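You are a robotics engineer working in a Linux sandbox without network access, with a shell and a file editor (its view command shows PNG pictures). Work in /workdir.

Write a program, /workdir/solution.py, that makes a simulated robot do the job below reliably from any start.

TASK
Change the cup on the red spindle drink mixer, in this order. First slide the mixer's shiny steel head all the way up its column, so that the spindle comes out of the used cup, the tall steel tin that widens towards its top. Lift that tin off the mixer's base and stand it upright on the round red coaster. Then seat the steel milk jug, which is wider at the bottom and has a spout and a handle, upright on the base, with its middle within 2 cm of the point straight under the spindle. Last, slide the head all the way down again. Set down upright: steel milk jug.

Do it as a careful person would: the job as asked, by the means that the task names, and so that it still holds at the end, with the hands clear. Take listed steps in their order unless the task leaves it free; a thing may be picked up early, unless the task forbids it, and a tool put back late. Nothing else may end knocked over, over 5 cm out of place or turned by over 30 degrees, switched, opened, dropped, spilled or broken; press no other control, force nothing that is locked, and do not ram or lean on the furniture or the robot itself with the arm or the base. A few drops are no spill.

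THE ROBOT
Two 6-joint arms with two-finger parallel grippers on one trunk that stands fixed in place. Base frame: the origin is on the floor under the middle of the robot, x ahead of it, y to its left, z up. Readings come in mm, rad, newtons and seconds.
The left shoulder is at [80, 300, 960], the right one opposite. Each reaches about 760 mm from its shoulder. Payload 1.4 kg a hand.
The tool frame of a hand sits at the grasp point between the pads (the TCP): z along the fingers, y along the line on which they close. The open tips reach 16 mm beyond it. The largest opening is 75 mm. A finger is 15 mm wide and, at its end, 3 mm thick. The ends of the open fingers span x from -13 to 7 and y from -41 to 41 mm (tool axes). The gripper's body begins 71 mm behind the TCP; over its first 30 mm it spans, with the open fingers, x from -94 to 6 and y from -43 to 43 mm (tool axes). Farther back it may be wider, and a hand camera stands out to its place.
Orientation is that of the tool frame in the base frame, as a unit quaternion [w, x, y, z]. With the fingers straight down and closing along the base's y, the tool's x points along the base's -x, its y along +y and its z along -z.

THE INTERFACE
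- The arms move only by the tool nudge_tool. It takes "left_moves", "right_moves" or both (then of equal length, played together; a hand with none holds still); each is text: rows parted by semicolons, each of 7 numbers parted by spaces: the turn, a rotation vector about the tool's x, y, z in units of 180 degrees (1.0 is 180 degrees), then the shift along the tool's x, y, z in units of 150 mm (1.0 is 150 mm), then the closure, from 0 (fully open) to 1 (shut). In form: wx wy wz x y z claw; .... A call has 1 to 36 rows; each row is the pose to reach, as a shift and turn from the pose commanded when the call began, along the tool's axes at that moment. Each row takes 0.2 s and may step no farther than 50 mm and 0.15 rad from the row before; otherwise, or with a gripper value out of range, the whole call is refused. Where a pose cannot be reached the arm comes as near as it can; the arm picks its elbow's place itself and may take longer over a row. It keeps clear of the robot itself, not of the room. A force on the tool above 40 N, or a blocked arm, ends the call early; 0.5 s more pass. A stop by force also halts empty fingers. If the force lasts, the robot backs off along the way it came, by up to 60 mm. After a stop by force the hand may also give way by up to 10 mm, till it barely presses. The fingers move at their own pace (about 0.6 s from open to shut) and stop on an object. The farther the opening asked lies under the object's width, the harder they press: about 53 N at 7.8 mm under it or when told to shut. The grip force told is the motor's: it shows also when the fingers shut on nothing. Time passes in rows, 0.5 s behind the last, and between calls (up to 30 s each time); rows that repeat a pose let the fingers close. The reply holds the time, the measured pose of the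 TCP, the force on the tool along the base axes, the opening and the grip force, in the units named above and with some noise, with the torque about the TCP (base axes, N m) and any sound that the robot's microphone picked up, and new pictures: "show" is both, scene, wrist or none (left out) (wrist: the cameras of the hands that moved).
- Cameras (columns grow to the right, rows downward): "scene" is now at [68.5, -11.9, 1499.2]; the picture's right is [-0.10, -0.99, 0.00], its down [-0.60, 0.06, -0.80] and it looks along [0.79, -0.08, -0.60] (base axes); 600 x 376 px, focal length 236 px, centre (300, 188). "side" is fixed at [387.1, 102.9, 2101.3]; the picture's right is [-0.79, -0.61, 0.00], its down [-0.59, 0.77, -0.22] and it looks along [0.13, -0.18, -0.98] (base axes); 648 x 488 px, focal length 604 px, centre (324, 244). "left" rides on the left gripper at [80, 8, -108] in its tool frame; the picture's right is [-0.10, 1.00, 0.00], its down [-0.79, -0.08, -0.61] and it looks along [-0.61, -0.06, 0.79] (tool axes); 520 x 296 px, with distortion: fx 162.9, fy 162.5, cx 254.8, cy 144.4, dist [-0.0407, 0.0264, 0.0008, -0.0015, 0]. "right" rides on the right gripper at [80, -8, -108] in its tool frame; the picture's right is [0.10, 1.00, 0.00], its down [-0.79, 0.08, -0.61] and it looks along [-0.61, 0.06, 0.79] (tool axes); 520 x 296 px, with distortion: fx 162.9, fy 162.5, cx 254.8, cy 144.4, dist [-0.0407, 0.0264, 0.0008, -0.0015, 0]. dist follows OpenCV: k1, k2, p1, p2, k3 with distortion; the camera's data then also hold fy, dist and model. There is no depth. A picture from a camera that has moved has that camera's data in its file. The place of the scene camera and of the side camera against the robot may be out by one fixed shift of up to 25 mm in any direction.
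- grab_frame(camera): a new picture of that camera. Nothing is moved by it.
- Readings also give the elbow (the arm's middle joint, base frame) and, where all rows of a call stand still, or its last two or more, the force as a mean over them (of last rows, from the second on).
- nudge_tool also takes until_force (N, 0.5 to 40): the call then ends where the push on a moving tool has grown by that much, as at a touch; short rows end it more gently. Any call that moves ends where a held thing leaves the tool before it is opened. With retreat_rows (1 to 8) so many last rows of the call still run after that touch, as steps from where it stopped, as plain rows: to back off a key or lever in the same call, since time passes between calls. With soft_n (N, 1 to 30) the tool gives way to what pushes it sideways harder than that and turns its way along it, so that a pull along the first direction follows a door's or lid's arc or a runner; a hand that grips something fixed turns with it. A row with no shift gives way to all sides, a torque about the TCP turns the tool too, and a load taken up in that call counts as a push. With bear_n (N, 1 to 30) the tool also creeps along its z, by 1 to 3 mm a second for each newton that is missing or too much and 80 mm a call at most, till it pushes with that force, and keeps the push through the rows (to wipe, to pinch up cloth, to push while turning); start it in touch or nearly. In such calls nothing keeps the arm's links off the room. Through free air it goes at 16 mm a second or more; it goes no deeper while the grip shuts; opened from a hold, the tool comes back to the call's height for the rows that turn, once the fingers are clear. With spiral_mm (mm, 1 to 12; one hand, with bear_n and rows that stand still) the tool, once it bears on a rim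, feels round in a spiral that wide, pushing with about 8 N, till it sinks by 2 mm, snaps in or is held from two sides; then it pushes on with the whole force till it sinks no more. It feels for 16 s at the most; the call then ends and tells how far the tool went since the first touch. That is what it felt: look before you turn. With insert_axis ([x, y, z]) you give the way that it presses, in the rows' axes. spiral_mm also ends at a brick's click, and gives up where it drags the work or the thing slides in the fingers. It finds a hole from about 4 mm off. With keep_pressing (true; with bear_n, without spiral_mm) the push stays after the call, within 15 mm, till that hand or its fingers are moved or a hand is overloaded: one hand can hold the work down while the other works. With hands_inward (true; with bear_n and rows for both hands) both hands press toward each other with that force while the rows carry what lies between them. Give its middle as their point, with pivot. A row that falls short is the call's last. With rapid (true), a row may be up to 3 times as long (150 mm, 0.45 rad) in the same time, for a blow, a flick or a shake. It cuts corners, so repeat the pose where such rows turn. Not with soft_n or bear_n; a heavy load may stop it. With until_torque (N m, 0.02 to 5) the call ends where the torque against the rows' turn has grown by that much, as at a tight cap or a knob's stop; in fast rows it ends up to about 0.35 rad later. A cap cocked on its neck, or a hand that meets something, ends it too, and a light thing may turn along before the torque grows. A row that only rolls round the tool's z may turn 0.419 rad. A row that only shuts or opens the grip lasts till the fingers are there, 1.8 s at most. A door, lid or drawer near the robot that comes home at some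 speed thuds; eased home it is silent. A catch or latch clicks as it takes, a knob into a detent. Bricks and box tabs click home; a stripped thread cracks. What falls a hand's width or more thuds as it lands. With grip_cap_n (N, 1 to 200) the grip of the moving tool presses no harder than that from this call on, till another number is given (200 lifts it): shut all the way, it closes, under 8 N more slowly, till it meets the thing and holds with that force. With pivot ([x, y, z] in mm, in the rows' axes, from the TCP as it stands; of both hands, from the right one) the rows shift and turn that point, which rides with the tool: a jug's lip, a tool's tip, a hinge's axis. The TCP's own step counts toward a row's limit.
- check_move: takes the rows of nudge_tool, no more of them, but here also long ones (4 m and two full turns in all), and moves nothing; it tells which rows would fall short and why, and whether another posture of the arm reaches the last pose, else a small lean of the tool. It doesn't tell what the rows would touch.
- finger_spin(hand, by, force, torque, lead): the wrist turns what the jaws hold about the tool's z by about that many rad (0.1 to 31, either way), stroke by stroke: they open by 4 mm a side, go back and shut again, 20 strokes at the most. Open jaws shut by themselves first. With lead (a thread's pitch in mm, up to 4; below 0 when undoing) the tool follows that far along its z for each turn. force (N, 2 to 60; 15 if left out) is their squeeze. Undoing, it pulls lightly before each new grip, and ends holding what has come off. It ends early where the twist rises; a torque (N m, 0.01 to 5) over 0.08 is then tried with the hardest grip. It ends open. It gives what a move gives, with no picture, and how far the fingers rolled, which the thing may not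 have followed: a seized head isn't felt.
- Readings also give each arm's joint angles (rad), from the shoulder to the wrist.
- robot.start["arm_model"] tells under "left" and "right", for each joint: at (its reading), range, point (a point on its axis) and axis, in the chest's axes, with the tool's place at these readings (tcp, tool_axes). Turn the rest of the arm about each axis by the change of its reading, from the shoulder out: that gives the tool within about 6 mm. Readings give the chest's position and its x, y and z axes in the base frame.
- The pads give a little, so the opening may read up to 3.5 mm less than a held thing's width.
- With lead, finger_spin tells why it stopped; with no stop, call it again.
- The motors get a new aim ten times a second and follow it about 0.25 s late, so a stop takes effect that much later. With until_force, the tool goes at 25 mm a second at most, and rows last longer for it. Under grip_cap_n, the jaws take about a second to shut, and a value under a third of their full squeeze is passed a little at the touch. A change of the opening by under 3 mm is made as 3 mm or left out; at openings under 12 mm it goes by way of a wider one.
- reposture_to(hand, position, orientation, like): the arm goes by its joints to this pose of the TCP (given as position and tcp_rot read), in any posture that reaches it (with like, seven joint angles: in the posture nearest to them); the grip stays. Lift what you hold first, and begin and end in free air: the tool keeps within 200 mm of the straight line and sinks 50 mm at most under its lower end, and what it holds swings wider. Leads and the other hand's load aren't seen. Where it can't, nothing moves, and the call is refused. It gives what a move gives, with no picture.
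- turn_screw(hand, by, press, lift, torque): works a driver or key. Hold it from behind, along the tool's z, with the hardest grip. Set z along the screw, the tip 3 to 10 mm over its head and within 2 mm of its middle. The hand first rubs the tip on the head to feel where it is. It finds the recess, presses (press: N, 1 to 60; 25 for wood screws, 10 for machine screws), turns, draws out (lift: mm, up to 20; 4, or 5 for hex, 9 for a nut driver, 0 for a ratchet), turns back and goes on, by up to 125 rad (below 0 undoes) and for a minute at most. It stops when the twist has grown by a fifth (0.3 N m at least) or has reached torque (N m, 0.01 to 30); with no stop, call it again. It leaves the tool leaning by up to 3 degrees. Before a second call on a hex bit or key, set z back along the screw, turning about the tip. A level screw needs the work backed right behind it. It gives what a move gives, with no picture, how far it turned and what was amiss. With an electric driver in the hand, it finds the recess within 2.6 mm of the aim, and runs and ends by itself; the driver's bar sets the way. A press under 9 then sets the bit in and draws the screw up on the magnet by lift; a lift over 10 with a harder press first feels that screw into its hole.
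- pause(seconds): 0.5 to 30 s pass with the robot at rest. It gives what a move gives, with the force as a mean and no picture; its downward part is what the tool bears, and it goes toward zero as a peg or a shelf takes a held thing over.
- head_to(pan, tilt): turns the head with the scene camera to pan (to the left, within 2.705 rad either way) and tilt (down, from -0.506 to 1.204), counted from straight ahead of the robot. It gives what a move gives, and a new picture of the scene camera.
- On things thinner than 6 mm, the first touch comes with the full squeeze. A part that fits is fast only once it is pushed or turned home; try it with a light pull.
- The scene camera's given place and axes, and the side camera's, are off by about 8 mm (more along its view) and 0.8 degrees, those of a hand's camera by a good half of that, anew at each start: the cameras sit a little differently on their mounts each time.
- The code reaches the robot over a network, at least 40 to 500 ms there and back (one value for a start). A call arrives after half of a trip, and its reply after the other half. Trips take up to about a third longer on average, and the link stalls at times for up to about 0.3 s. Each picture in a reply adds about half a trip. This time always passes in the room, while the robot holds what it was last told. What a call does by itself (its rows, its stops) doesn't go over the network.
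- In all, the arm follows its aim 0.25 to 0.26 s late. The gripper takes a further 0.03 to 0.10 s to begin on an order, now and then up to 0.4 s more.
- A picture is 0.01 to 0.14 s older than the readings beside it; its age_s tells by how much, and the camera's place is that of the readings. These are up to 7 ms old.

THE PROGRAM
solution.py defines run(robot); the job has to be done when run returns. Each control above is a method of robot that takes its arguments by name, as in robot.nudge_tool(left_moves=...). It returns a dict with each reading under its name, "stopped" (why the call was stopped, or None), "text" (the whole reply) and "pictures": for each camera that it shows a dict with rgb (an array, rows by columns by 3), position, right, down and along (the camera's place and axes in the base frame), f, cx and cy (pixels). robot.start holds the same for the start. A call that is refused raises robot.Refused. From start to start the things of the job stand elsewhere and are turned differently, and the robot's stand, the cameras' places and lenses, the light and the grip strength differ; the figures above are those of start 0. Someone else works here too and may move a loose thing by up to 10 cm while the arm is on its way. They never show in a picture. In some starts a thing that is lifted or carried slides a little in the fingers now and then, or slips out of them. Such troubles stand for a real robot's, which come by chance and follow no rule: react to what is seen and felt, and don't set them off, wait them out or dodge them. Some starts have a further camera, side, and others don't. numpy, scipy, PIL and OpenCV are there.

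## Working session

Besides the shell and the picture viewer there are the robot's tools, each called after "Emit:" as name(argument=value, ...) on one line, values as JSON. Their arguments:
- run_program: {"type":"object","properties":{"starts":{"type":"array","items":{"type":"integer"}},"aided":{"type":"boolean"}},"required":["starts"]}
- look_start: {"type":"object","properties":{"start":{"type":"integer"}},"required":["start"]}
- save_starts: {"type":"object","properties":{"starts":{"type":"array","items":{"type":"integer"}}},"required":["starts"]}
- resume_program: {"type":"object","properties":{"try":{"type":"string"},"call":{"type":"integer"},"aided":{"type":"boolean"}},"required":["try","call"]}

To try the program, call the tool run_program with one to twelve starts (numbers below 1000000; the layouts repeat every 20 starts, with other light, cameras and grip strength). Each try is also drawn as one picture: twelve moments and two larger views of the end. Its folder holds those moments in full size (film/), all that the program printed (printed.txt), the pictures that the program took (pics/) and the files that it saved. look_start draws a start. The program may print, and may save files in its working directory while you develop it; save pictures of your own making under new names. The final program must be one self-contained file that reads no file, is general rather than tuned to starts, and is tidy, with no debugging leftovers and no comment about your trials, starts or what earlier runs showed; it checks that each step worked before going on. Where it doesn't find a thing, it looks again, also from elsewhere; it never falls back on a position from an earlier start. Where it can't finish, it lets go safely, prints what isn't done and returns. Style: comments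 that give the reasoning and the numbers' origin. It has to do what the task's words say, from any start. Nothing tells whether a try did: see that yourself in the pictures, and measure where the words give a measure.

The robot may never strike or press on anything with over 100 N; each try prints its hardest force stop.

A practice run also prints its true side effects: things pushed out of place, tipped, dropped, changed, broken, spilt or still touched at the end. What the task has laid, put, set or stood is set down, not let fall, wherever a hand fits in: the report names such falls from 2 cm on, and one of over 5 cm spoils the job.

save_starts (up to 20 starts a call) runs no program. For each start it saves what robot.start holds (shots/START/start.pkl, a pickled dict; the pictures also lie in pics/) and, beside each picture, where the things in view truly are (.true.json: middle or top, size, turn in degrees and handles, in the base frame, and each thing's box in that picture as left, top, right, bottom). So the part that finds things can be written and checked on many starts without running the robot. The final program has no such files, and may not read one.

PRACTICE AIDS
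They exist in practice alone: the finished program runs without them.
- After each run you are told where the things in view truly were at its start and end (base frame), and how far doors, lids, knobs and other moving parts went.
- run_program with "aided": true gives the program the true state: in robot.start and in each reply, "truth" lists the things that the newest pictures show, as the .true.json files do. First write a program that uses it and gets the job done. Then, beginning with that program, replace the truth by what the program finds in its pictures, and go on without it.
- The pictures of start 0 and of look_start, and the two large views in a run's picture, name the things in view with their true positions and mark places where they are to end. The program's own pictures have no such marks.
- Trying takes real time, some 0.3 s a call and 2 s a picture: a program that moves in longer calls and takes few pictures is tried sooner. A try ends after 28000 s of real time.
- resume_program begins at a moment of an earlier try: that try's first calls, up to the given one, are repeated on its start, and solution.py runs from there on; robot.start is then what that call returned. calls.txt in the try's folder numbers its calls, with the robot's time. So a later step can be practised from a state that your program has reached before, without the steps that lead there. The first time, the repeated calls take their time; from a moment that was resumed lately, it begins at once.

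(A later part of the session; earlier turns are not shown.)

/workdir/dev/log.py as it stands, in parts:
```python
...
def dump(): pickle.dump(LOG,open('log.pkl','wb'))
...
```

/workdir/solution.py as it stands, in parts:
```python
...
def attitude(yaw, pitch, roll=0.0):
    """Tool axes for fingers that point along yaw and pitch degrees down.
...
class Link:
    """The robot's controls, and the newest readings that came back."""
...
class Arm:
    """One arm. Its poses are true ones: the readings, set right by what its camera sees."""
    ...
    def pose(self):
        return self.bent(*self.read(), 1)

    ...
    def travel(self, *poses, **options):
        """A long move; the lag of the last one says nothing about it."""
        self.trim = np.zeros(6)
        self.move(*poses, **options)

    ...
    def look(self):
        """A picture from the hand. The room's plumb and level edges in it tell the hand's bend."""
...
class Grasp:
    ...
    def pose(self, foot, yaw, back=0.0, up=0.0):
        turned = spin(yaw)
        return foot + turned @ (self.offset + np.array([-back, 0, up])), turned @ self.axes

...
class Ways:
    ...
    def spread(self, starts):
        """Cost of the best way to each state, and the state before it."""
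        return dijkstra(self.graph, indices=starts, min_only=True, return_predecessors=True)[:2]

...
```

```bash
cd /workdir; cat src/60_plan.py; cat dev/e5.py; cat dev/log.py
```

```text
class Grasp:
    """A pinch on a vessel's rim: both vessels are too wide for the jaws.

    The fingers point along the wall, on its left (side 1) or right (-1),
    one inside and one outside. Offset and axes give the tool against the
    vessel's foot while the hand points straight ahead.
    """

    def __init__(self, arm, vessel, side, pitch):
        self.arm, self.vessel, self.side, self.pitch = arm, vessel, side, pitch
        # A flat finger can lie along some 38 mm of the round wall; the steeper, the deeper it gets.
        slope = np.tan(np.radians(pitch))
        depth = self.depth = min(38 * slope, 24)
        slant = np.arctan2(vessel.rim - vessel.foot, vessel.height)
        self.axes = turn([-side * slant, 0, 0]) @ attitude(0, pitch)
        tip = np.array([depth / slope / 2, side * (vessel.radius(vessel.height - depth / 2) - 4),
                        vessel.height - depth])
        self.offset = tip - self.axes @ np.array([5.0, 0.0, 16.0])

    def pose(self, foot, yaw, back=0.0, up=0.0):
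        turned = spin(yaw)
        return foot + turned @ (self.offset + np.array([-back, 0, up])), turned @ self.axes

    def parts(self, back=0.0, up=0.0):
        """The hand's low parts as balls against the vessel's foot: its camera, stalk and fingers."""
        balls = [((80, -8 * self.arm.side, -108), 26), ((40, 0, -120), 26), ((-15, 0, -55), 30), ((-5, 0, 0), 15)]
        return [(self.offset + np.array([-back, 0, up]) + self.axes @ c - r * UP, r) for c, r in balls]


class Ways:
    """Where a grasp can take its vessel: a lattice of places on the counter and yaws of the hand.

    The vessel is carried low, so that it stays upright if it slips: each
    state has the least lift that clears what stands there, and lift costs.
    """

    PLACES = np.arange(390, 781, 15), np.arange(-390, 451, 15)
    YAWS = np.arange(-60, 61, 10)
    MARGIN = 18  # the arm's lag, and the doubt in where things stand
    HOVER = 15

    def __init__(self, grasp, relief, handle=None):
        self.shape = len(self.PLACES[0]), len(self.PLACES[1]), len(self.YAWS)
        states = grid(*self.PLACES, self.YAWS)
        self.feet, self.yaws = states * (1, 1, 0) + COUNTER * UP, states[:, 2]
        vessel, turned = grasp.vessel, spin(self.yaws)

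        def needed(parts):
            tops = [relief.highest(self.feet + turned @ low, r + self.MARGIN) for low, r in parts]
            return np.max([np.where(top > 0, top - low[2], -np.inf) for top, (low, _) in zip(tops, parts)], 0)

        body = [(z * UP, max(vessel.radius(z), vessel.radius(z + 45))) for z in (0, 45, 90)]
        if handle is not None:
            body.append((HANDLE_OUT * heading(handle) + 25 * UP, 18))
        hand, body = needed(grasp.parts()), needed(body)
        self.lift = np.maximum(np.maximum(hand, body), 0) + self.HOVER
        # 15 mm more leave room for the command, which leads by the load.
        place, axes = grasp.pose(self.feet, self.yaws)
        self.open = grasp.arm.reaches(place + (self.lift[:, None] + 15) * UP, axes)
        outward = self.feet - grasp.arm.shoulder
        self.awkward = 0.1 * (self.yaws - np.degrees(np.arctan2(outward[:, 1], outward[:, 0]))) ** 2
        self.hand_fits = self.open & (np.maximum(hand, needed(grasp.parts(60, 30))) < -5)
        self.may_stand = self.hand_fits & (body < 0) & relief.on_counter(self.feet, vessel.foot + 15)

        tight = relief.highest(self.feet, vessel.reach + 2 * self.MARGIN) > self.lift
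        cost = self.lift / self.HOVER + tight + 20 * ~relief.on_counter(self.feet, 20)
        index = np.arange(len(states)).reshape(self.shape)
        padded = np.pad(np.where(self.open.reshape(self.shape), index, -1), 1, constant_values=-1)
        starts, ends, costs = [], [], []
        for step in grid(*[(-1, 0, 1)] * 3).astype(int):
            end = padded[tuple(slice(1 + s, 1 + s + n) for s, n in zip(step, self.shape))].ravel()
            start = np.flatnonzero(self.open & (end >= 0) & step.any())
            starts.append(start)
            ends.append(end[start])
            costs.append(np.linalg.norm(step * (15, 15, 10)) * (cost[start] + cost[end[start]]) / 2)
        self.graph = coo_matrix((np.concatenate(costs), (np.concatenate(starts), np.concatenate(ends))),
                                shape=(len(states),) * 2).tocsr()

    def at(self, place):
        """The states at a place, one for each yaw."""
        return np.argmin(flat(self.feet - place)) + np.arange(len(self.YAWS))

    def state(self, place, yaw):
        return self.at(place)[np.argmin(np.abs(self.YAWS - yaw))]

    def spread(self, starts):
        """Cost of the best way to each state, and the state before it."""
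        return dijkstra(self.graph, indices=starts, min_only=True, return_predecessors=True)[:2]

    def path(self, start, end):
        """(foot, yaw) from state to state, or None. Each is as high as its neighbours need."""
        cost, before = self.spread([start])
        if not np.isfinite(cost[end]):
            return None
        states = [end]
        while states[0] != start:
            states.insert(0, before[states[0]])
        lifts = [self.lift[states[max(k - 1, 0):k + 2]].max() for k in range(len(states))]
        return [(self.feet[s] + lift * UP, self.yaws[s]) for s, lift in zip(states, lifts)]


def ends_at(ways, grasp, bench, thing, handle=None):
    """The states from which the vessel is set on the coaster or slid into the mixer."""
    if thing is MIXER:
        return gates(ways, grasp, bench, handle)
    states = ways.at(bench.place[thing])
    return states[ways.hand_fits[states]]


def gates(ways, grasp, bench, handle=None):
    """The states before the mixer from which the vessel passes straight in or out."""
    states = ways.at(bench.gate())
    yaws = ways.yaws[states]
    aside = wrap(yaws - bench.yaw[MIXER])
    place, axes = grasp.pose(bench.place[MIXER] + 30 * UP, yaws)
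    # Steeper than 27 degrees, the gripper's body would overhang the spindle.
    good = ways.open[states] & grasp.arm.reaches(place, axes) & (np.abs(aside) < 26) & (grasp.pitch < 27)
    if handle is not None:
        good &= np.abs(wrap(aside + handle)) > 35  # the handle has to miss the column
    return states[good]


def grasps_of(arm, vessel):
    """The grasps to try, each with what it costs (in mm of way): shallow ones hold less well."""
    return [(Grasp(arm, vessel, side, pitch), cost + 60 * (side != arm.side))
            for pitch, cost in ((35, 0), (25, 60), (17, 600)) for side in (1, -1)]


def plan_transfer(arms, bench, vessel, goal):
    """The best next carry as (grasp, yaw, place, yaw there); place is None if it ends at the goal.

    Where no arm reaches both ends, the vessel is stood where the other can take it.
    """
    relief = bench.relief(without=vessel)
    plain = {arm: [(g, c, Ways(g, relief)) for g, c in grasps_of(arm, vessel)] for arm in arms}
    onward = {}
    for arm in arms:
        onward[arm] = np.inf
        for grasp, extra, ways in plain[arm]:
            ends = ends_at(ways, grasp, bench, goal)
            if len(ends):
                cost = np.where(ways.may_stand, ways.spread(ends)[0] + extra, np.inf)
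                onward[arm] = np.minimum(onward[arm], cost.reshape(ways.shape).min(-1, keepdims=True))
    options = []
    for arm, other in (arms, arms[::-1]):
        for grasp, extra, ways in plain[arm]:
            if bench.on_base(vessel):
                starts = gates(ways, grasp, bench)
            else:
                starts = ways.at(bench.place[vessel])
                starts = starts[ways.hand_fits[starts]]
            for start in starts:
                yaw, handle, own = ways.yaws[start], None, ways
                if vessel is JUG:
                    handle = wrap(bench.yaw[JUG] - yaw)
                    # The fingers lie along the wall from 30 degrees before their middle to 30 behind.
                    if not 55 <= abs(wrap(handle - 90 * grasp.side)) <= 115:
                        continue
                    own = Ways(grasp, relief, handle)
                cost = own.spread([start])[0] + extra + own.awkward + own.awkward[start]
                options += [(cost[end], grasp, yaw, None, own.yaws[end])
                            for end in ends_at(own, grasp, bench, goal, handle)]
                cost = (np.where(own.may_stand, cost, np.inf).reshape(own.shape) + onward[other]).ravel()
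                end = np.argmin(cost)
                options.append((cost[end] + 1500, grasp, yaw, own.feet[end], own.yaws[end]))
    best = min(options, key=lambda option: option[0], default=(np.inf,))
    if not np.isfinite(best[0]):
        raise Trouble(f"no arm has a clear way for the {vessel.name}")
    return best[1:]
NAMES={TIN:'mixing tin',JUG:'steel milk jug',COASTER:'cork coaster',MIXER:'drink mixer base'}
def true(t):
    x=TRUTH[NAMES[t]]
    if t is MIXER: return np.array(x['top'],float)
    p=np.r_[x['centre'][:2],x['foot_top_z'][1 if t is COASTER else 0]]
    return p-16*heading(x['yaw']) if t is JUG else p
def tv(v):
    x=TRUTH[NAMES[v]]; return f"TRUE {x['centre']} foot {x['foot_top_z'][0]} tilt {x['tilt']} yaw {x['yaw']}"
def find(view,v,guess,r=48,h=30):
    P=guess+grid(span(r,4),span(r,4),span(h,5))
    s=v.fit(view,P,blur=1.5)
    return max((climb(lambda p:v.fit(view,p),P[k],(2,2,2),3) for k in np.argsort(-s)[:6]),key=lambda x:x[1])
def st(arm,msg,v=None):
    print('%5.1f'%arm.link.readings['time_s'],len(LOG),msg,arm.pose()[0],'trim',arm.trim[:3],'op',arm.reading('opening'),arm.reading('gripper_force'),'bend',np.degrees(arm.bend),tv(v) if v else '')
class Job:
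    def __init__(self,robot):
        self.link=Link(robot); _note(robot.start); self.arms=Arm(self.link,'left'),Arm(self.link,'right'); self.bench=Bench(); self.shift={a:np.zeros(3) for a in self.arms}
    def park(self,arm):
        arm.claw=0.0
        arm.travel((np.array([300,380*arm.side,1110.]),attitude(20*arm.side,55)))
    def survey(self):
        self.link.call('head_to',pan=0.0,tilt=0.75); b=self.bench
        for t in NAMES: b.place[t]=true(t)
        b.yaw={MIXER:0.,JUG:TRUTH[NAMES[JUG]]['yaw']}; b.edge=b.place[MIXER][0]-190
        print('survey',tv(TIN),tv(JUG),true(COASTER))
        for v in (TIN,JUG):
            if TRUTH[NAMES[v]]['tilt']>20: raise RuntimeError('fallen')
    def face(self,arm,place,yaw):
        for back in range(140,300,10):
            pose=np.r_[(place-back*heading(yaw))[:2],COUNTER+210],attitude(yaw,40)
            if arm.reaches(*pose): break
        arm.travel(pose)
        return arm.look()
    def take(self,grasp,yaw):
        arm,v=grasp.arm,grasp.vessel
        foot,s=find(self.face(arm,self.bench.place[v],yaw),v,self.bench.place[v]); print('far',foot,'%.2f'%s,foot-true(v))
        if flat(true(v)-self.bench.place[v])>10: raise Trouble('moved (far)')
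        if v is JUG:
            foot=true(v)+self.shift[arm]
            p,A=grasp.pose(foot,yaw,90,75); A=attitude(yaw,35)
            if arm.reaches(p,A): arm.move((p,A)); arm.look()
        arm.move(grasp.pose(foot,yaw,50,35),within=5)
        f,s=find(arm.look(),v,foot,12,15); print('near',f,'%.2f'%s,f-true(v))
        if v is TIN: foot=f; self.shift[arm]=f-true(v)
        if flat(true(v)-self.bench.place[v])>10: raise Trouble('moved (near)')
        arm.claw=1-28/75
        arm.move(grasp.pose(foot,yaw,22,grasp.depth+8),within=2.5,speed=60)
        arm.move(grasp.pose(foot,yaw),within=2.5,speed=40); st(arm,'on',v)
        arm.grip(0); st(arm,'shut',v); self.holding(arm,v)
        arm.load=v.weight
        arm.move(grasp.pose(foot+14*UP,yaw),within=3,speed=40); st(arm,'lift',v)
        return foot
    def measure(self,grasp,yaw):
        arm,v=grasp.arm,grasp.vessel
        view=arm.look(); p,A=arm.pose()
        now=A@grasp.axes.T; rim=p-now@(grasp.offset-v.height*UP)
        def unpack(x):
            w=Rotation.from_matrix(now@turn(np.radians(np.c_[x[:,3:],0*x[:,0]]))@spin(-bearing(now[:,0]))).as_rotvec()
            return rim+x[:,:3]@now.T-turn(w)@(v.height*UP),w
        def score(x,blur=0): return v.fit(view,*unpack(x),blur=blur)-0.004*((x/[9,2.5,5,2,5])**2).sum(1)
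        X=grid(span(15,3),span(4,2),span(9,3),span(2,2),span(9,3))
        s=score(X,1.5)
        x,s=max((climb(score,X[k],(2,1,2,1,2),3) for k in np.argsort(-s)[:4]),key=lambda x:x[1])
        foot,w=unpack(x[None]); foot,w=foot[0],w[0]
        print('hold',x,'lean',np.degrees(w),'%.2f'%s,'foot',foot,foot-true(v)-self.shift[arm],tv(v))
        if v is JUG: foot=true(v)+self.shift[arm]; w=0*w
        grasp.offset=now.T@(p-foot); grasp.lean=now.T@w
    def holding(self,arm,v):
        if arm.reading('opening')<2: raise Trouble('lost')
    def put(self,grasp,foot,yaw):
        arm,v=grasp.arm,grasp.vessel
        for f in (1,0.5,0):
            back=turn(-f*grasp.lean*[1,1,0]); p,A=foot+spin(yaw)@back@grasp.offset,spin(yaw)@back@grasp.axes
            if arm.reaches(p+25*UP,A): break
        arm.move((p+14*UP,A),within=3,speed=50); st(arm,'above',v); self.holding(arm,v)
        still=0
        for k in range(14):
            z=arm.read()[0][2]
            arm.glide([(arm.command[0]-5*UP,arm.command[1])],30)
            dz=z-arm.read()[0][2]; h=arm.pose()[0][2]-p[2]; print('    down %.1f h %.1f'%(dz,h),tv(v))
            still=still+1 if dz<1.5 else 0
            if still>=(1 if h<5 else 2 if h<10 else 4): break
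        self.release(grasp,yaw)
    def release(self,grasp,yaw):
        arm,v=grasp.arm,grasp.vessel
        arm.relax(); arm.grip(28); st(arm,'open',v)
        p,A=arm.pose(); h=heading(yaw)
        arm.move((p-22*h+(grasp.depth+10)*UP,A),(p-55*h+40*UP,A),speed=50); st(arm,'away',v)
    def transfer(self,v,goal):
        b=self.bench
        grasp,yaw,place,yaw2=plan_transfer(self.arms,b,v,goal); arm=grasp.arm
        print('PLAN',v.name,arm.name,grasp.side,grasp.pitch,yaw,place,yaw2)
        try:
            if place is None: self.face(arm,b.place[goal],yaw2)
            foot=self.take(grasp,yaw); shift=foot-b.place[v]
            self.measure(grasp,yaw)
            end=b.place[goal] if place is None else place
            ways0=Ways(Grasp(arm,v,grasp.side,grasp.pitch),b.relief(v),wrap(b.yaw[JUG]-yaw) if v is JUG else None); ways=ways0
            path=ways.path(ways.state(b.gate() if b.on_base(v) else b.place[v],yaw),ways.state(b.gate() if place is None and goal is MIXER else end,yaw2))
            if path is None: raise RuntimeError('no path')
            path=[(foot-shift+(path[0][0][2]-foot[2]+shift[2])*UP,yaw)]+path
            for k in range(0,len(path),5):
                part=path[max(k-4,0):k+1] if k else path[:1]
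                arm.move(*[grasp.pose(f+shift,y) for f,y in part],within=7,speed=80); st(arm,'carry',v); self.holding(arm,v)
            if path[k+1:]: arm.move(*[grasp.pose(f+shift,y) for f,y in path[k+1:]],within=7,speed=80)
            self.holding(arm,v)
            if place is None and goal is MIXER: arm.move(grasp.pose(b.gate()+shift+35*UP,yaw2),within=4)
            self.measure(grasp,yaw2)
            if place is None and flat(true(goal)-end)>10: print('GOAL MOVED',true(goal)-end)
            if goal is MIXER and place is None: end=end-8*heading(b.yaw[JUG]-yaw+yaw2)
            self.put(grasp,end+shift,yaw2); print('PUT',true(v)-end)
            self.face(arm,end,yaw2)
        except Trouble as e:
            print('TROUBLE',e,tv(v)); arm.load=0; arm.grip(28); p,A=arm.pose()
            arm.travel((p-40*unit(A[:,2]*[1,1,0])+40*UP,A),speed=50)
            self.face(arm,b.place[v],yaw)
        self.park(arm)
    def slide(self,up):
        arm=self.arms[1]; seat=self.bench.place[MIXER]
        view=self.face(arm,seat,0)
        if up:
            seat,s=find(view,TIN,seat); self.seat=seat
        seat=self.seat
        R=attitude(0,-5,90); z0=298 if up else 418; bar=seat+[-70,0,z0]
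        arm.claw=0.4
        arm.travel((bar-[110,0,0],R),within=6); v=arm.look()
        if up:
            seat,s=find(v,TIN,seat,16,15); print('seat',seat,s); bar=seat+[-70,0,z0]; self.seat=seat
        arm.move((bar-[45,0,0],R),within=4);v=arm.look()
        arm.move((bar-[4,0,0],R),within=3,speed=50); st(arm,'bar')
        arm.grip(0); st(arm,'bar shut'); arm.relax()
        p0,R0=arm.read(); q=arm.joints(); L=arm.chain.leading; force=18 if up else -6; dist=125 if up else -125
        for k in range(12):
            p=arm.read()[0]; p=np.r_[p0[:2],p[2]]
            d=np.clip(p0[2]+dist-p[2],-45,45)*UP
            rows=[L(p,R0,f*UP,q) for f in np.linspace(0,force,10)[1:]]+[L(p+f*d,R0,force*UP,q) for f in np.linspace(0,1,11)[1:]]
            rows+=rows[-1:]*4+[L(p+d,R0,f*UP,q) for f in np.linspace(force,0,9)[1:]]
            arm.play(rows); z=arm.read()[0][2]; print('   slid F',force,'%.1f'%(z-p0[2]),TRUTH['mixer head']['now'],TRUTH['drink mixer']['centre'],TRUTH['drink mixer']['tilt'])
            if abs(z-p[2])<2:
                if abs(z-p0[2])>112: break
                force+=2*np.sign(force)
        arm.relax(); arm.grip(45); p,R=arm.pose()
        arm.move((p-[110,0,0],R),speed=80); arm.look()
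        self.face(arm,seat,0); self.park(arm)
def run(robot):
    j=Job(robot)
    try:
        for a in j.arms:
            p,A=a.pose(); a.travel((p+[-40,0,150],attitude(0,75))); j.park(a)
        j.link.call('head_to',pan=0.3,tilt=0.8); j.link.call('head_to',pan=-0.3,tilt=0.6); j.survey(); j.slide(True)
        for v,goal in ((TIN,COASTER),(JUG,MIXER)):
            for k in range(5):
                j.survey()
                if flat(j.bench.place[v]-j.bench.place[goal])<19: break
                j.transfer(v,goal)
        j.slide(False); j.survey()
    finally: dump()


import pickle
np.set_printoptions(precision=1,suppress=True,linewidth=200)
LOG=[]; TRUTH={}
_call=Link.call; _pic=Link.picture
def _note(r):
    for t in r.get('truth') or []:
        if t['name'] in ('mixing tin','steel milk jug','cork coaster','drink mixer','garnish board','citrus press') and t['name'] in TRUTH:
            d=np.subtract(t['centre'],TRUTH[t['name']]['centre'])
            if np.linalg.norm(d)>6 and not any(r.get(h+'_gripper_force',0)>5 and np.linalg.norm(np.subtract(r[h+'_position'],t['centre']))<110 for h in ('left','right')):
                print('   !! MOVED',len(LOG),r.get('time_s'),t['name'],d,'yaw',t['yaw'],'tilt',t['tilt'],'L',r.get('left_position'),'R',r.get('right_position'))
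        TRUTH[t['name']]=t
def call(self,control,**a):
    r=_call(self,control,**a); LOG.append(dict(r,control=control)); _note(r)
    heard=[l for l in r['text'].split('\n') if 'heard' in l]
    if r['stopped'] or heard: print('   !! call',len(LOG),r['time_s'],r['stopped'],heard)
    return r
def pic(self,c):
    r=self.robot.grab_frame(camera=c); LOG.append({**self.readings,**r,'control':'grab'}); _note(r); return r['pictures'][c]
Link.call=call; Link.picture=pic
def dump(): pickle.dump(LOG,open('log.pkl','wb'))
def foot(name):
    t=TRUTH[name]; return np.r_[t['centre'][:2],t['foot_top_z'][0]]
def tell(link,name,msg=''):
    link.picture('scene'); t=TRUTH[name]; print('   TRUE',msg,name,t['centre'],t.get('foot_top_z'),'tilt',t.get('tilt'),'yaw',t.get('yaw'),t.get('now',''))
```

```bash
cd /workdir; cat dev/a6.py dev/a7.py dev/data.py dev/t2.py dev/t3.py dev/draw.py dev/build.sh; ls runs; ls runs/$(ls runs | tail -1)
```

```text
from data import *
D=cached(); X=pickle.load(open('dev/shifts.pkl','rb'))
seen=set(); R=[]
for d in D:
    k=(d['run'],d['i']); v=d['v']; T=d['T']; p,y=truth(T,JUG)
    if d['cam']=='scene' and k in X and (d['run'],tuple(p)) not in seen:
        seen.add((d['run'],tuple(p)))
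        f=lambda x,b:JUG.fit(v,x[:,:3],spin(x[:,3]),b); G=np.r_[p+X[k],0]+grid(span(3,3),span(3,3),[0],np.arange(0,360,6))
        j,s=search(f,G,(2,2,0,4),blur=0.7); _,s2=search(f,G[abs(wrap(G[:,3]-j[3]))>40],(2,2,0,0),blur=0.7)
        R.append('%s: y%d err %.0f %.2f/%.2f'%(d['run'],y,wrap(j[3]-y),s,s2))

ref={}
for d in D:
    k=(d['run'],d['i']); v=d['v']; T=d['T']; p,y=truth(T,JUG)
    if d['cam']!='right' or d['held']: continue
    if k in X: ref[d['run']]=X[k]
    if d['run'] not in ref: continue
    rel=d['tcp'][0]-p-ref[d['run']]; h=unit(d['tcp'][1][:,2]*[1,1,0]); 
    if abs(np.cross(h,rel)[2])<50 and flat(rel)<230 and rel[2]<230 and y==0:
        q=p+ref[d['run']]
        f=lambda x,b:JUG.fit(v,x[:,:3],spin(x[:,3]),b); G=np.r_[q,0]+grid(span(24,4),span(24,4),span(15,5),[0])
        j,s=search(f,G,(2,2,2,4)); e=j[:3]-q
        print(*k,'ref' if k in X else '   ','range %.0f'%flat(v.eye-q),'err fwd %.1f side %.1f z %.1f yaw %.0f  %.2f'%(e@h,np.cross(h,e)[2],e[2],j[3],s))
from data import *
import re
D=cached(); X=pickle.load(open('dev/shifts.pkl','rb'))
def hold(view,v,p,A,grasp,handle,sig):
    now=A@grasp.axes.T; pinch=np.array([0,grasp.side*v.rim,v.height-8.]); at=p+now@(pinch-grasp.offset)
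    def unpack(x):
        R=now@spin(x[:,5])@turn(np.radians(np.c_[x[:,3:5],0*x[:,0]]))
        return at+x[:,:3]@now.T-R@pinch,R@spin(handle)
    def score(x,b): return v.fit(view,*unpack(x),b)-0.01*((x/sig)**2).sum(1)
    G=grid(span(6,6),span(4,2),span(9,3),span(2,2),span(15,3),span(16,8))
    x,s=search(score,G,(2,1,2,1,2,4),starts=4); f,R=unpack(x[None]); return x,s,f[0],R[0]
for run in RUNS:
    s=run[-2:]
    if s in ('20','24','31','34'): continue
    L=pickle.load(open(run+'/log.pkl','rb')); plans=re.findall(r'PLAN (\w+) (\w+) (-?1) (\d+) (\S+)',open(run+'/printed.txt').read())
    H=[d for d in D if d['run']==s and d['held']]
    first=[r for r in L if 'arm_model' in r][0]
    class R: start=first
    link=Link(R); arms={h:Arm(link,h) for h in ('left','right')}
    for k,(name,h,side,pitch,yaw) in enumerate(plans):
        d=H[2*k+1]; v=TIN if name=='tin' else JUG; g_=Grasp(arms[h],v,int(side),int(pitch)); p,A=d['tcp']
        after=[e for e in D if e['run']==s and e['i']>d['i'] and e['cam']==h][0]
        q=truth(after['T'],v)[0]; sh,_=search(lambda x,b:v.fit(after['v'],q+x,spin(truth(after['T'],v)[1]),b),X.get((s,after['i']),[X[kk] for kk in X if kk[0]==s and any(e['i']==kk[1] and e['cam']==h for e in D if e['run']==s)][-1])+grid(span(6,3),span(6,3),span(3,3)),(1,1,1))
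        x,sc,f,Rm=hold(d['v'],v,p,A,g_,-float(yaw),np.array([4,2.5,5,2,8,12]))
        now=spin(bearing((A@g_.axes.T)[:,0])); T=d['T'][{'tin':'mixing tin','jug':'steel milk jug'}[name]]
        rel=[i for i in range(d['i'],after['i']) if L[i][h+'_gripper_force']>20][-1]; link.readings=L[rel]; arms[h].bend=d['bend']; p2,A2=arms[h].pose()
        fin=(q+sh-p2)@now; nom=-(A2@g_.axes.T@g_.offset)@now; pred=(A2@A.T@(f-p))@now
        print(s,name,h[0],pitch,x,'%.2f'%sc,'tilt %.0f/%d'%(np.degrees(np.arccos(Rm[2,2])),T['tilt']),'final-nominal',fin-nom,'final-fit',fin-pred)
from t3 import *
import glob
RUNS=sorted(glob.glob('/workdir/runs/012_*'))
def scenes(run):
    L=pickle.load(open(run+'/log.pkl','rb')); T={}
    for i,r in enumerate(L):
        for t in r.get('truth') or []: T[t['name']]=t
        if 'scene' in (r.get('pictures') or {}): yield i+1,dict(T),r,View(r['pictures']['scene'])
def truth(T,t):
    if t is MIXER: return np.array(T['drink mixer base']['top'],float),T['drink mixer']['yaw']+90
    if t is HEAD: return np.array(T['drink mixer base']['top'],float)+T['mixer head']['now']*UP,T['drink mixer']['yaw']+90
    x=T[{TIN:'mixing tin',JUG:'steel milk jug',COASTER:'cork coaster'}[t]]
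    p=np.r_[x['centre'][:2],x['foot_top_z'][1 if t is COASTER else 0]]
    return (p-16*heading(x['yaw']) if t is JUG else p),x['yaw']
def outl(t,v,p,yaw=0,R=None):
    R=spin(yaw) if R is None else R
    P,_,w=t.outline(((v.eye-p)@R)[None]); return (P[0]@R.T+p)[w[0]>0]
def level(v):
    room=v.room_turn(np.radians(grid(*[span(2,2)]*3))); v.axes=v.axes@turn(room); return np.degrees(room),0
def cached(name='dev/cache.pkl'):
    D=pickle.load(open(name,'rb'))
    for d in D:
        v=View.__new__(View); v.__dict__.update(d['v']); d['v']=v
    return D
from draw import *
import json,time
g=load('60'); globals().update({k:v for k,v in g.items() if not k.startswith('__')})
for n in range(20):
    S=pickle.load(open(f'shots/{n}/start.pkl','rb'))
    T={}
    for f in glob.glob(f'shots/{n}/pics/*.true.json'):
        J=json.load(open(f)); J=J if isinstance(J,list) else J.get('things',J)
        for t in J: T[t['name']]=t
    class R: start=S
    link=Link(R); arms=Arm(link,'left'),Arm(link,'right')
    b=Bench(); ft=lambda n:np.r_[T[n]['centre'][:2],T[n]['foot_top_z'][0]]
    b.place={MIXER:ft('mixing tin'),TIN:ft('mixing tin'),JUG:ft('steel milk jug'),COASTER:ft('cork coaster')+[0,0,5]}; b.yaw={MIXER:0.,JUG:0.}; b.edge=b.place[MIXER][0]-190
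    print(n,'mixer',b.place[MIXER][:2],'jug',b.place[JUG][:2],'coaster',b.place[COASTER][:2])
    for v,goal in ((TIN,COASTER),(JUG,MIXER)):
        for k in range(3):
            t=time.time()
            try: gr,yaw,pl,y2=plan_transfer(arms,b,v,goal)
            except Trouble as e: print('    ',e); b.place[v]=b.place[goal]; break
            w=Ways(gr,b.relief(v),wrap(-yaw) if v is JUG else None)
            st=lambda p,y:[s for s in w.at(p) if w.yaws[s]==y][0]
            end=pl if pl is not None else b.gate() if goal is MIXER else b.place[goal]
            path=w.path(st(b.gate() if b.on_base(v) else b.place[v],yaw),st(end,y2))
            P=np.array([p for p,_ in path])
            print('    ',v.name,gr.arm.name,gr.side,gr.pitch,yaw,'->',pl,y2,'n',len(P),'maxlift',P[:,2].max()-900,'xrange',P[:,0].min()-b.edge,P[:,0].max()-b.edge,'%.1fs'%(time.time()-t))
            b.place[v]=b.place[goal] if pl is None else pl
            if pl is None: break
from draw import *
g=load('79'); globals().update({k:v for k,v in g.items() if not k.startswith('__')})
def replay(run):
    """yields (index, record, arm, view) for each wrist picture with the bend corrected"""
    L=pickle.load(open(run+'/log.pkl','rb'))
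    first=[r for r in L if 'arm_model' in r][0]
    class R: start=first; Refused=ValueError
    link=Link(R); arms={h:Arm(link,h) for h in ('left','right')}
    T={}
    for i,r in enumerate(L):
        for t in r.get('truth') or []: T[t['name']]=t
        if r['control']=='grab':
            h=list(r['pictures'])[0]
            if h in arms:
                link.readings=r; link.picture=lambda c:r['pictures'][c]
                yield i+1,dict(T),arms[h],arms[h].look()
def ft(T,n): return np.r_[T[n]['centre'][:2],T[n]['foot_top_z'][0]]
if __name__=='__main__':
    ims=[]
    for i,T,arm,v in replay('runs/011_start7'):
        if i>100:
            P=ft(T,'steel milk jug')+[-17,3,3]
            ims.append(dots(v,[JUG.placed(v,P[None])[0]],3,box=(100,0,420,200))); print(i,arm.pose()[0])
    save('dev/a.png',col([row(ims[:2]),row(ims[2:4])]))
import sys,glob,pickle
sys.path.insert(0,'/workdir/dev')
from cam import row,col,save,pose
def load(upto='99'):
    g={}
    exec(compile(''.join(open(f).read() for f in sorted(glob.glob('/workdir/src/*.py')) if f.split('/')[-1][:2]<=upto),'sol','exec'),g); return g
import numpy as np, cv2
np.set_printoptions(precision=1,suppress=True,linewidth=200)
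def dots(v,Ps,sc=3,pad=15,flip=None,box=None):
    if not isinstance(Ps,list): Ps=[Ps]
    uv=np.concatenate([v.project(P.reshape(-1,3)) for P in Ps]); H,W=v.rgb.shape[:2]
    l,t=np.clip(uv.min(0)-pad,0,[W-20,H-20]).astype(int); r,b=np.clip(uv.max(0)+pad,[l+20,t+20],[W,H]).astype(int)
    if box: l,t,r,b=box
    im=cv2.resize(v.rgb[t:b,l:r],None,fx=sc,fy=sc,interpolation=cv2.INTER_CUBIC)
    im=(255*(im/255.)**0.75).astype(np.uint8)
    for P,c in zip(Ps,[(0,255,0),(0,255,255),(255,0,255),(255,255,0),(0,0,255)]*3):
        for u in (v.project(P.reshape(-1,3))+0.5-[l,t])*sc-0.5: cv2.circle(im,tuple(np.round(u*16).astype(int)),16,c,-1,cv2.LINE_AA,4)
    if flip is None: flip=v.dist.any()
    return im[::-1,::-1].copy() if flip else im
#!/bin/bash
# build.sh [extra files]
cd /workdir; cat src/*.py "$@" > solution.py; python3 -m py_compile solution.py
002_start7
003_start7
004_start7
005_start7
006_start7
007_start7
008_start7
009_start7
010_start7
011_start7
011_start9
012_start20
012_start21
012_start22
012_start23
012_start24
012_start25
012_start26
012_start28
012_start30
012_start31
012_start34
012_start36
calls.txt
film
film.png
log.pkl
pics
printed.txt
solution.py
```

View /workdir/start0/pics/000_scene.png

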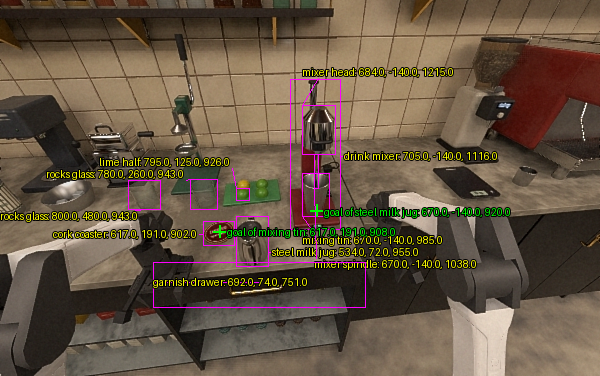

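```bash
cd /workdir; cut -c1-230 runs/012_start36/printed.txt | head -130
```

```text
survey TRUE [720.0, -240.0, 985.0] foot 920.0 tilt 0 yaw 0.0 TRUE [619.0, 11.0, 955.0] foot 900.0 tilt 0 yaw 0.0 [588. 240. 905.]
seat [ 720.5 -238.5  923. ] 0.40041619879264934
 25.6 15 bar [ 647.2 -238.2 1219.6] trim [ 4.1 -1.9 -2.1] op 45.0 0.0 bend [-1.5  1.1  0.9] 
 27.3 16 bar shut [ 647.4 -238.1 1224.5] trim [ 4.1 -1.9 -2.1] op 9.7 53.7 bend [-1.5  1.1  0.9] 
   slid F 18 52.9 52.5 [755.0, -240.0, 1116.0] 0
   slid F 18 104.5 104.9 [754.0, -240.0, 1116.0] 0
   slid F 18 120.0 120.0 [754.0, -240.0, 1116.0] 0
   slid F 18 119.4 120.0 [754.0, -240.0, 1116.0] 0
survey TRUE [719.0, -240.0, 985.0] foot 920.0 tilt 0 yaw 0.0 TRUE [619.0, 11.0, 955.0] foot 900.0 tilt 0 yaw 0.0 [588. 240. 905.]
PLAN tin right -1 17 10.0 [585. 135. 900.] 30.0
far [ 718.5 -234.5  919.5] 0.50 [-0.5  5.5 -0.5]
near [ 717.  -237.5  922.5] 0.48 [-2.   2.5  2.5]
 82.4 37 on [ 729.9 -274.3 1050.3] trim [ 2.5  0.9 -6.1] op 27.7 0.4 bend [-1.   1.3  2. ] TRUE [721.0, -239.0, 985.0] foot 920.0 tilt 0 yaw -5.0
 84.1 38 shut [ 729.7 -273.8 1050.7] trim [ 2.5  0.9 -6.1] op 7.7 53.9 bend [-1.   1.3  2. ] TRUE [727.0, -242.0, 986.0] foot 919.0 tilt 3 yaw -10.0
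 85.7 39 lift [ 728.9 -274.9 1063.1] trim [ 2.5  0.9 -6.1] op 7.6 54.1 bend [-1.   1.3  2. ] TRUE [727.0, -243.0, 996.0] foot 930.0 tilt 1 yaw -11.0
hold [ 8.5 -2.2 -0.5  0.2 -1.5] lean [ 0.8 -0.6 -0. ] 0.29 foot [ 728.  -238.8  934.4] [3.  1.7 1.9] TRUE [727.0, -243.0, 996.0] foot 930.0 tilt 1 yaw -11.0
 89.8 42 carry [ 715.3 -275.1 1060.7] trim [-2.4  1.   6.8] op 7.6 54.4 bend [-0.9  1.5  1.2] TRUE [713.0, -242.0, 993.0] foot 928.0 tilt 1 yaw -10.0
 93.7 43 carry [ 550.3 -215.5 1046.8] trim [-2.4  1.   6.8] op 6.5 54.6 bend [-0.9  1.5  1.2] TRUE [553.0, -182.0, 979.0] foot 910.0 tilt 4 yaw -13.0
 97.3 45 carry [ 559.1 -139.5 1044.2] trim [ 3.  -0.1  0.5] op 6.5 54.2 bend [-0.9  1.5  1.2] TRUE [555.0, -104.0, 976.0] foot 908.0 tilt 4 yaw -3.0
100.4 46 carry [ 560.2  -67.3 1156.3] trim [ 3.  -0.1  0.5] op 6.5 53.8 bend [-0.9  1.5  1.2] TRUE [558.0, -33.0, 1087.0] foot 1018.0 tilt 4 yaw -3.0
102.3 47 carry [ 560.3    7.3 1156.4] trim [ 3.  -0.1  0.5] op 6.5 53.4 bend [-0.9  1.5  1.2] TRUE [558.0, 42.0, 1085.0] foot 1017.0 tilt 4 yaw -3.0
106.4 49 carry [ 576.4   83.9 1043.9] trim [ 2.   2.1 -6.5] op 6.5 54.0 bend [-0.9  1.5  1.2] TRUE [575.0, 116.0, 970.0] foot 902.0 tilt 3 yaw -4.0
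hold [ 1.  -0.8 -0.5  0.2 -3.5] lean [ 0.5 -2.8  0. ] 0.27 foot [585.7 140.7 909.2] [1.7 1.2 4.7] TRUE [586.0, 137.0, 970.0] foot 902.0 tilt 4 yaw 6.0
111.8 53 above [ 594.    97.9 1042.2] trim [ 3.7 -0.2 -3.8] op 6.5 53.8 bend [-1.9  2.7  2.5] TRUE [586.0, 133.0, 975.0] foot 908.0 tilt 2 yaw 5.0
    down 0.4 h 10.9 TRUE [587.0, 133.0, 974.0] foot 907.0 tilt 2 yaw 5.0
    down 5.5 h 5.4 TRUE [587.0, 132.0, 969.0] foot 902.0 tilt 2 yaw 5.0
    down 2.5 h 2.8 TRUE [589.0, 134.0, 967.0] foot 898.0 tilt 3 yaw 5.0
    down 0.0 h 2.7 TRUE [592.0, 136.0, 967.0] foot 898.0 tilt 4 yaw 5.0
118.8 59 open [ 596.8  101.5 1033.3] trim [0. 0. 0.] op 28.4 0.2 bend [-1.9  2.7  2.5] TRUE [594.0, 139.0, 965.0] foot 900.0 tilt 0 yaw 4.0
121.3 60 away [ 552.6   73.9 1066.6] trim [0. 0. 0.] op 28.4 0.2 bend [-1.9  2.7  2.5] TRUE [595.0, 139.0, 965.0] foot 900.0 tilt 0 yaw 3.0
PUT [10.  4.  0.]
survey TRUE [595.0, 139.0, 965.0] foot 900.0 tilt 0 yaw 3.0 TRUE [619.0, 11.0, 955.0] foot 900.0 tilt 0 yaw 0.0 [588. 240. 905.]
PLAN tin left 1 35 -20.0 None -10.0
far [585.5 140.  902.5] 0.47 [-9.5  1.   2.5]
near [582.5 144.  902. ] 0.31 [-12.5   5.    2. ]
142.2 74 on [ 603.2  178.3 1021.9] trim [ 2.3 -2.5 -3.9] op 28.3 0.1 bend [-1.1  0.6  1.2] TRUE [595.0, 139.0, 965.0] foot 900.0 tilt 0 yaw 3.0
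143.9 75 shut [ 605.1  176.8 1023.9] trim [ 2.3 -2.5 -3.9] op 7.4 53.6 bend [-1.1  0.6  1.2] TRUE [592.0, 140.0, 966.0] foot 899.0 tilt 1 yaw -4.0
148.8 79 lift [ 602.9  178.4 1037.3] trim [-1.8 -0.5 10.6] op 7.4 54.0 bend [-1.1  0.6  1.2] TRUE [590.0, 140.0, 977.0] foot 912.0 tilt 1 yaw -4.0
hold [-7.5  0.5 -1.5 -1.  -2. ] lean [-1.6 -1.2  0. ] 0.27 foot [577.5 143.7 915.3] [-0.  -1.3  1.3] TRUE [590.0, 140.0, 977.0] foot 912.0 tilt 1 yaw -4.0
151.0 81 carry [ 602.4  178.7 1043.7] trim [-1.8 -0.5 10.6] op 7.4 54.0 bend [-1.2  1.2  1.3] TRUE [591.0, 140.0, 986.0] foot 919.0 tilt 1 yaw -5.0
153.5 82 carry [ 588.8  238.8 1046.5] trim [-1.8 -0.5 10.6] op 7.4 54.0 bend [-1.2  1.2  1.3] TRUE [585.0, 199.0, 989.0] foot 923.0 tilt 1 yaw 5.0
hold [-1.   0.  -1.5  0.8  0.5] lean [ 1.2 -0.5  0. ] 0.35 foot [573.7 249.1 924.8] [ 1.2 -0.9  0.8] TRUE [585.0, 245.0, 988.0] foot 922.0 tilt 1 yaw 5.0
158.7 86 above [ 596.   284.1 1041.3] trim [ 1.8 -0.4 -1.4] op 7.4 53.8 bend [-1.2  0.7  1.3] TRUE [588.0, 243.0, 983.0] foot 917.0 tilt 1 yaw 5.0
    down -0.1 h 13.2 TRUE [591.0, 243.0, 983.0] foot 917.0 tilt 1 yaw 5.0
    down 7.4 h 5.8 TRUE [589.0, 243.0, 976.0] foot 910.0 tilt 1 yaw 5.0
    down 4.1 h 1.7 TRUE [589.0, 243.0, 972.0] foot 906.0 tilt 1 yaw 5.0
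    down 1.2 h 0.5 TRUE [593.0, 243.0, 971.0] foot 904.0 tilt 1 yaw 5.0
165.8 92 open [ 599.5  284.3 1028.5] trim [0. 0. 0.] op 28.4 0.1 bend [-1.2  0.7  1.3] TRUE [594.0, 242.0, 970.0] foot 905.0 tilt 0 yaw 6.0
168.4 93 away [ 548.2  293.9 1066.1] trim [0. 0. 0.] op 28.4 0.0 bend [-1.2  0.7  1.3] TRUE [594.0, 242.0, 970.0] foot 905.0 tilt 0 yaw 6.0
PUT [6. 2. 0.]
survey TRUE [594.0, 242.0, 970.0] foot 905.0 tilt 0 yaw 6.0 TRUE [619.0, 11.0, 955.0] foot 900.0 tilt 0 yaw 0.0 [588. 240. 905.]
survey TRUE [594.0, 242.0, 970.0] foot 905.0 tilt 0 yaw 6.0 TRUE [619.0, 11.0, 955.0] foot 900.0 tilt 0 yaw 0.0 [588. 240. 905.]
PLAN jug right -1 17 30.0 None -10.0
far [605.5  14.5 900.5] 0.46 [2.5 3.5 0.5]
near [610.  24. 904.] 0.28 [ 7. 13.  4.]
195.7 112 on [ 620.8   -9.3 1008.3] trim [ -0.1  -1.4 -12.2] op 28.3 0.0 bend [-1.3  2.   1.1] TRUE [623.0, 11.0, 955.0] foot 900.0 tilt 0 yaw 6.0
197.4 113 shut [ 623.5   -8.1 1014.8] trim [ -0.1  -1.4 -12.2] op 6.5 54.1 bend [-1.3  2.   1.1] TRUE [636.0, 15.0, 959.0] foot 898.0 tilt 4 yaw -8.0
203.6 118 lift [ 621.   -10.5 1021.5] trim [-2.2 -0.7  6.2] op 4.7 53.9 bend [-1.3  2.   1.1] TRUE [639.0, 15.0, 962.0] foot 897.0 tilt 8 yaw -15.0
hold [ 15.   -1.8  -3.    1.  -13. ] lean [  6.9 -10.2   0. ] 0.19 foot [633.9  31.7 911.4] [12.4 10.  11.9] TRUE [639.0, 15.0, 962.0] foot 897.0 tilt 8 yaw -15.0
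206.3 120 carry [ 598.2  -20.6 1034.9] trim [-2.2 -0.7  6.2] op 4.7 53.8 bend [-1.4  2.4  1.2] TRUE [618.0, 4.0, 978.0] foot 912.0 tilt 8 yaw -15.0
208.2 121 carry [ 596.   -74.7 1035.2] trim [-2.2 -0.7  6.2] op 4.7 54.5 bend [-1.4  2.4  1.2] TRUE [614.0, -47.0, 980.0] foot 914.0 tilt 9 yaw -15.0
211.4 122 carry [ 554.5 -149.6 1038.2] trim [-2.2 -0.7  6.2] op 4.3 53.5 bend [-1.4  2.4  1.2] TRUE [582.0, -130.0, 981.0] foot 915.0 tilt 9 yaw -36.0
214.5 123 carry [ 526.2 -219.  1038.8] trim [-2.2 -0.7  6.2] op 4.3 53.9 bend [-1.4  2.4  1.2] TRUE [558.0, -207.0, 979.0] foot 914.0 tilt 8 yaw -55.0
hold [ -4.5   2.5  10.    0.8 -11.5] lean [ -0.  -10.   -0.1] 0.29 foot [ 610.8 -231.4  942.8] [15.8 -0.1  8.3] TRUE [606.0, -247.0, 997.0] foot 932.0 tilt 8 yaw -56.0
225.5 130 above [ 684.8 -257.9 1050.7] trim [ 2.2 -0.4 -7.1] op 4.3 54.0 bend [-0.2  3.   1.4] TRUE [720.0, -249.0, 997.0] foot 930.0 tilt 10 yaw -56.0
    down 5.7 h 5.9 TRUE [720.0, -249.0, 991.0] foot 925.0 tilt 10 yaw -56.0
    down 2.0 h 3.9 TRUE [720.0, -249.0, 990.0] foot 922.0 tilt 10 yaw -56.0
    down 5.4 h -1.5 TRUE [720.0, -249.0, 984.0] foot 917.0 tilt 10 yaw -56.0
    down 1.1 h -2.7 TRUE [721.0, -249.0, 984.0] foot 916.0 tilt 10 yaw -56.0
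   !! MOVED 136 232.5 steel milk jug [ 8. -5. -9.] yaw -65.0 tilt 0 L [306.1, 382.2, 1109.3] R [690.0, -260.9, 1047.8]
232.5 136 open [ 686.  -257.1 1037.7] trim [0. 0. 0.] op 28.4 0.0 bend [-0.2  3.   1.4] TRUE [730.0, -254.0, 975.0] foot 920.0 tilt 0 yaw -65.0
235.0 137 away [ 636.8 -248.4 1075.4] trim [0. 0. 0.] op 28.4 0.1 bend [-0.2  3.   1.4] TRUE [730.0, -254.0, 975.0] foot 920.0 tilt 0 yaw -65.0
PUT [10.4 -4.6  0. ]
survey TRUE [594.0, 242.0, 970.0] foot 905.0 tilt 0 yaw 6.0 TRUE [730.0, -254.0, 975.0] foot 920.0 tilt 0 yaw -65.0 [588. 240. 905.]
258.1 153 bar [ 647.9 -239.4 1338.9] trim [ 1.4 -2.4  0.4] op 44.8 0.1 bend [-1.3  2.1  0.6] 
259.8 154 bar shut [ 647.9 -239.3 1339.4] trim [ 1.4 -2.4  0.4] op 9.5 54.5 bend [-1.3  2.1  0.6] 
   slid F -6 -63.3 55.0 [754.0, -240.0, 1116.0] 0
   !! call 157 274.7 None ['heard: thud']
   slid F -6 -117.6 -0.0 [754.0, -240.0, 1116.0] 0
   slid F -6 -118.7 -0.0 [754.0, -240.0, 1116.0] 0
survey TRUE [594.0, 242.0, 970.0] foot 905.0 tilt 0 yaw 6.0 TRUE [730.0, -254.0, 975.0] foot 920.0 tilt 0 yaw -65.0 [588. 240. 905.]
```

View /workdir/runs/012_start36/film.png

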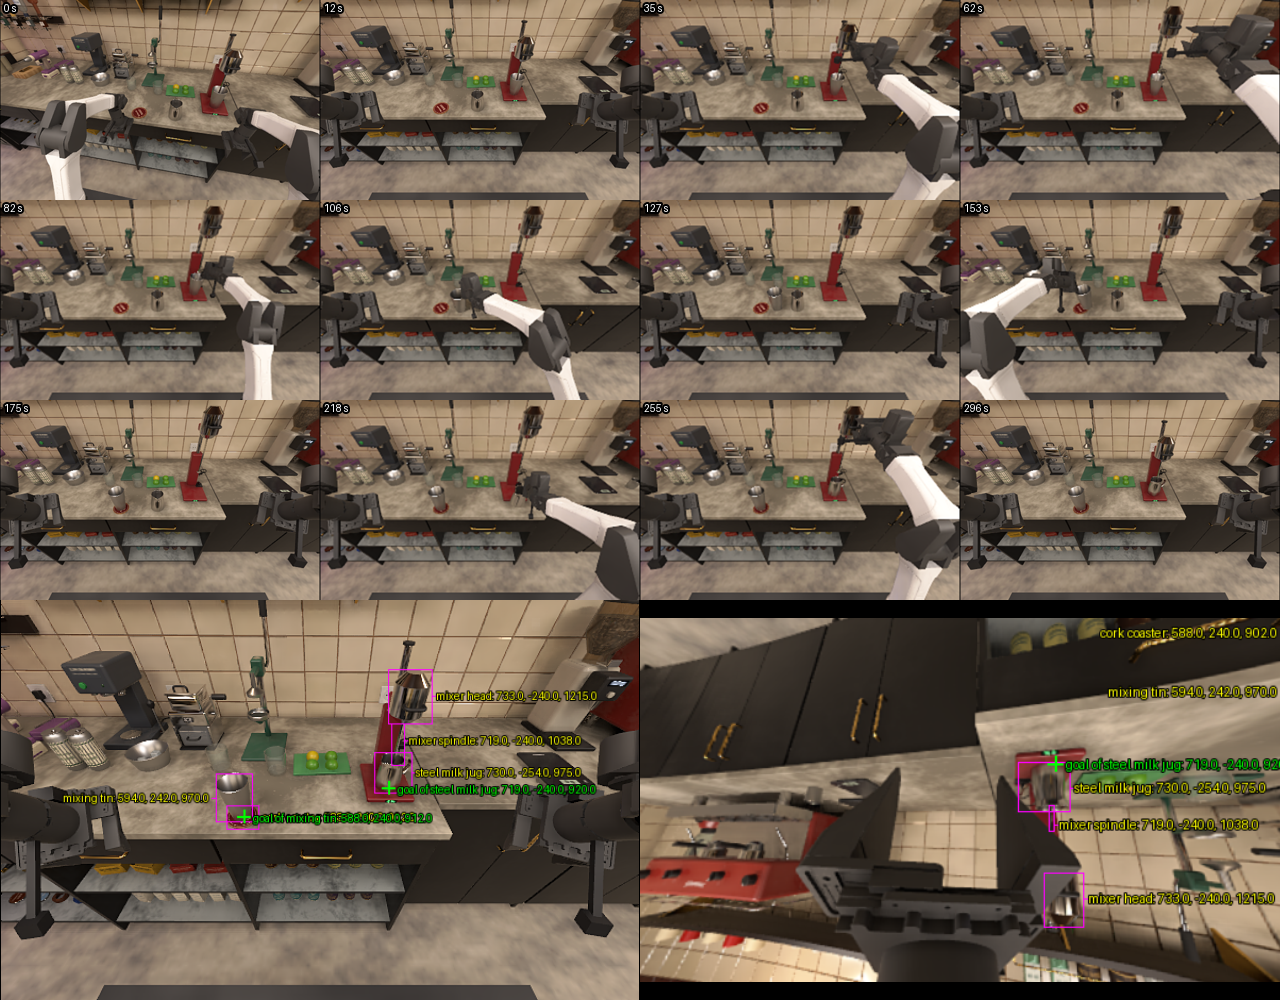

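```bash
cd /workdir; cat > dev/e6.py <<'EOF'
def run(robot):
    link=Link(robot); L,R=Arm(link,'left'),Arm(link,'right')
    try:
        for a in (L,R):
            p,A=a.pose(); a.travel((p+[-40,0,150],attitude(0,75))); a.travel((np.array([300,380*a.side,1110.]),attitude(20*a.side,55))); a.look()
        R.spread(28)
        R.travel((np.array([420,-30,1200.]),attitude(50,0)))
        L.travel((np.array([340,50,1200.]),attitude(-45,37)),within=5)
        L.look(); R.look()
        R.travel((np.array([420,-30,1200.]),attitude(50,0,90)),within=5); L.look(); R.look()
        R.travel((np.array([420,-30,1200.]),attitude(50,0,-90)),within=5); L.look(); R.look()
    finally: dump()
EOF
cat src/[1-5]*.py dev/log.py dev/e6.py > solution.py; python3 -m py_compile solution.py
```

```text
(no output)
```

Emit:
run_program(starts=[36], aided=true)

```text
start 36: the program ran to its end; ended at 29 s after 17 calls; force stops 0; side effects: none; picture: runs/013_start36/film.png
truly, at the start (base frame, mm): mixer head middle [734.0, -240.0, 1215.0], slid to -0.0 (shut 0.0, open 120.0); mixing tin middle [720.0, -240.0, 985.0], turned 0.0 degrees; cork coaster middle [588.0, 240.0, 902.0], turned 40.0 degrees; steel milk jug middle [619.0, 11.0, 955.0], turned 0.0 degrees; drink mixer base top [720.0, -240.0, 920.0], turned -90.0 degrees; mixer spindle middle [720.0, -240.0, 1038.0], turned to 0.0 degrees (shut 0.0, open 360.0); mixer speed knob middle [810.0, -295.0, 933.0], turned to 0.0 degrees (shut 0.0, open 120.0); drink mixer middle [755.0, -240.0, 1116.0], turned -90.0 degrees
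truly, at the end (base frame, mm): mixer head middle [734.0, -240.0, 1215.0], slid to -0.0 (shut 0.0, open 120.0); mixing tin middle [720.0, -240.0, 985.0], turned 0.0 degrees; cork coaster middle [588.0, 240.0, 902.0], turned 40.0 degrees; steel milk jug middle [619.0, 11.0, 955.0], turned 0.0 degrees; drink mixer base top [720.0, -240.0, 920.0], turned -90.0 degrees; mixer spindle middle [720.0, -240.0, 1038.0], turned to 0.0 degrees (shut 0.0, open 360.0)
truly, parts that move: mixer head slides from 0 (shut) to 120 (open) mm: -0 at the start, -0 to -0 on the way, -0 at the end; mixer spindle turns from 0 (shut) to 360 (open) degrees: 0 at the start, 0 to 0 on the way, 0 at the end; mixer speed knob turns from 0 (shut) to 120 (open) degrees: 0 at the start, 0 to 0 on the way, 0 at the end
```

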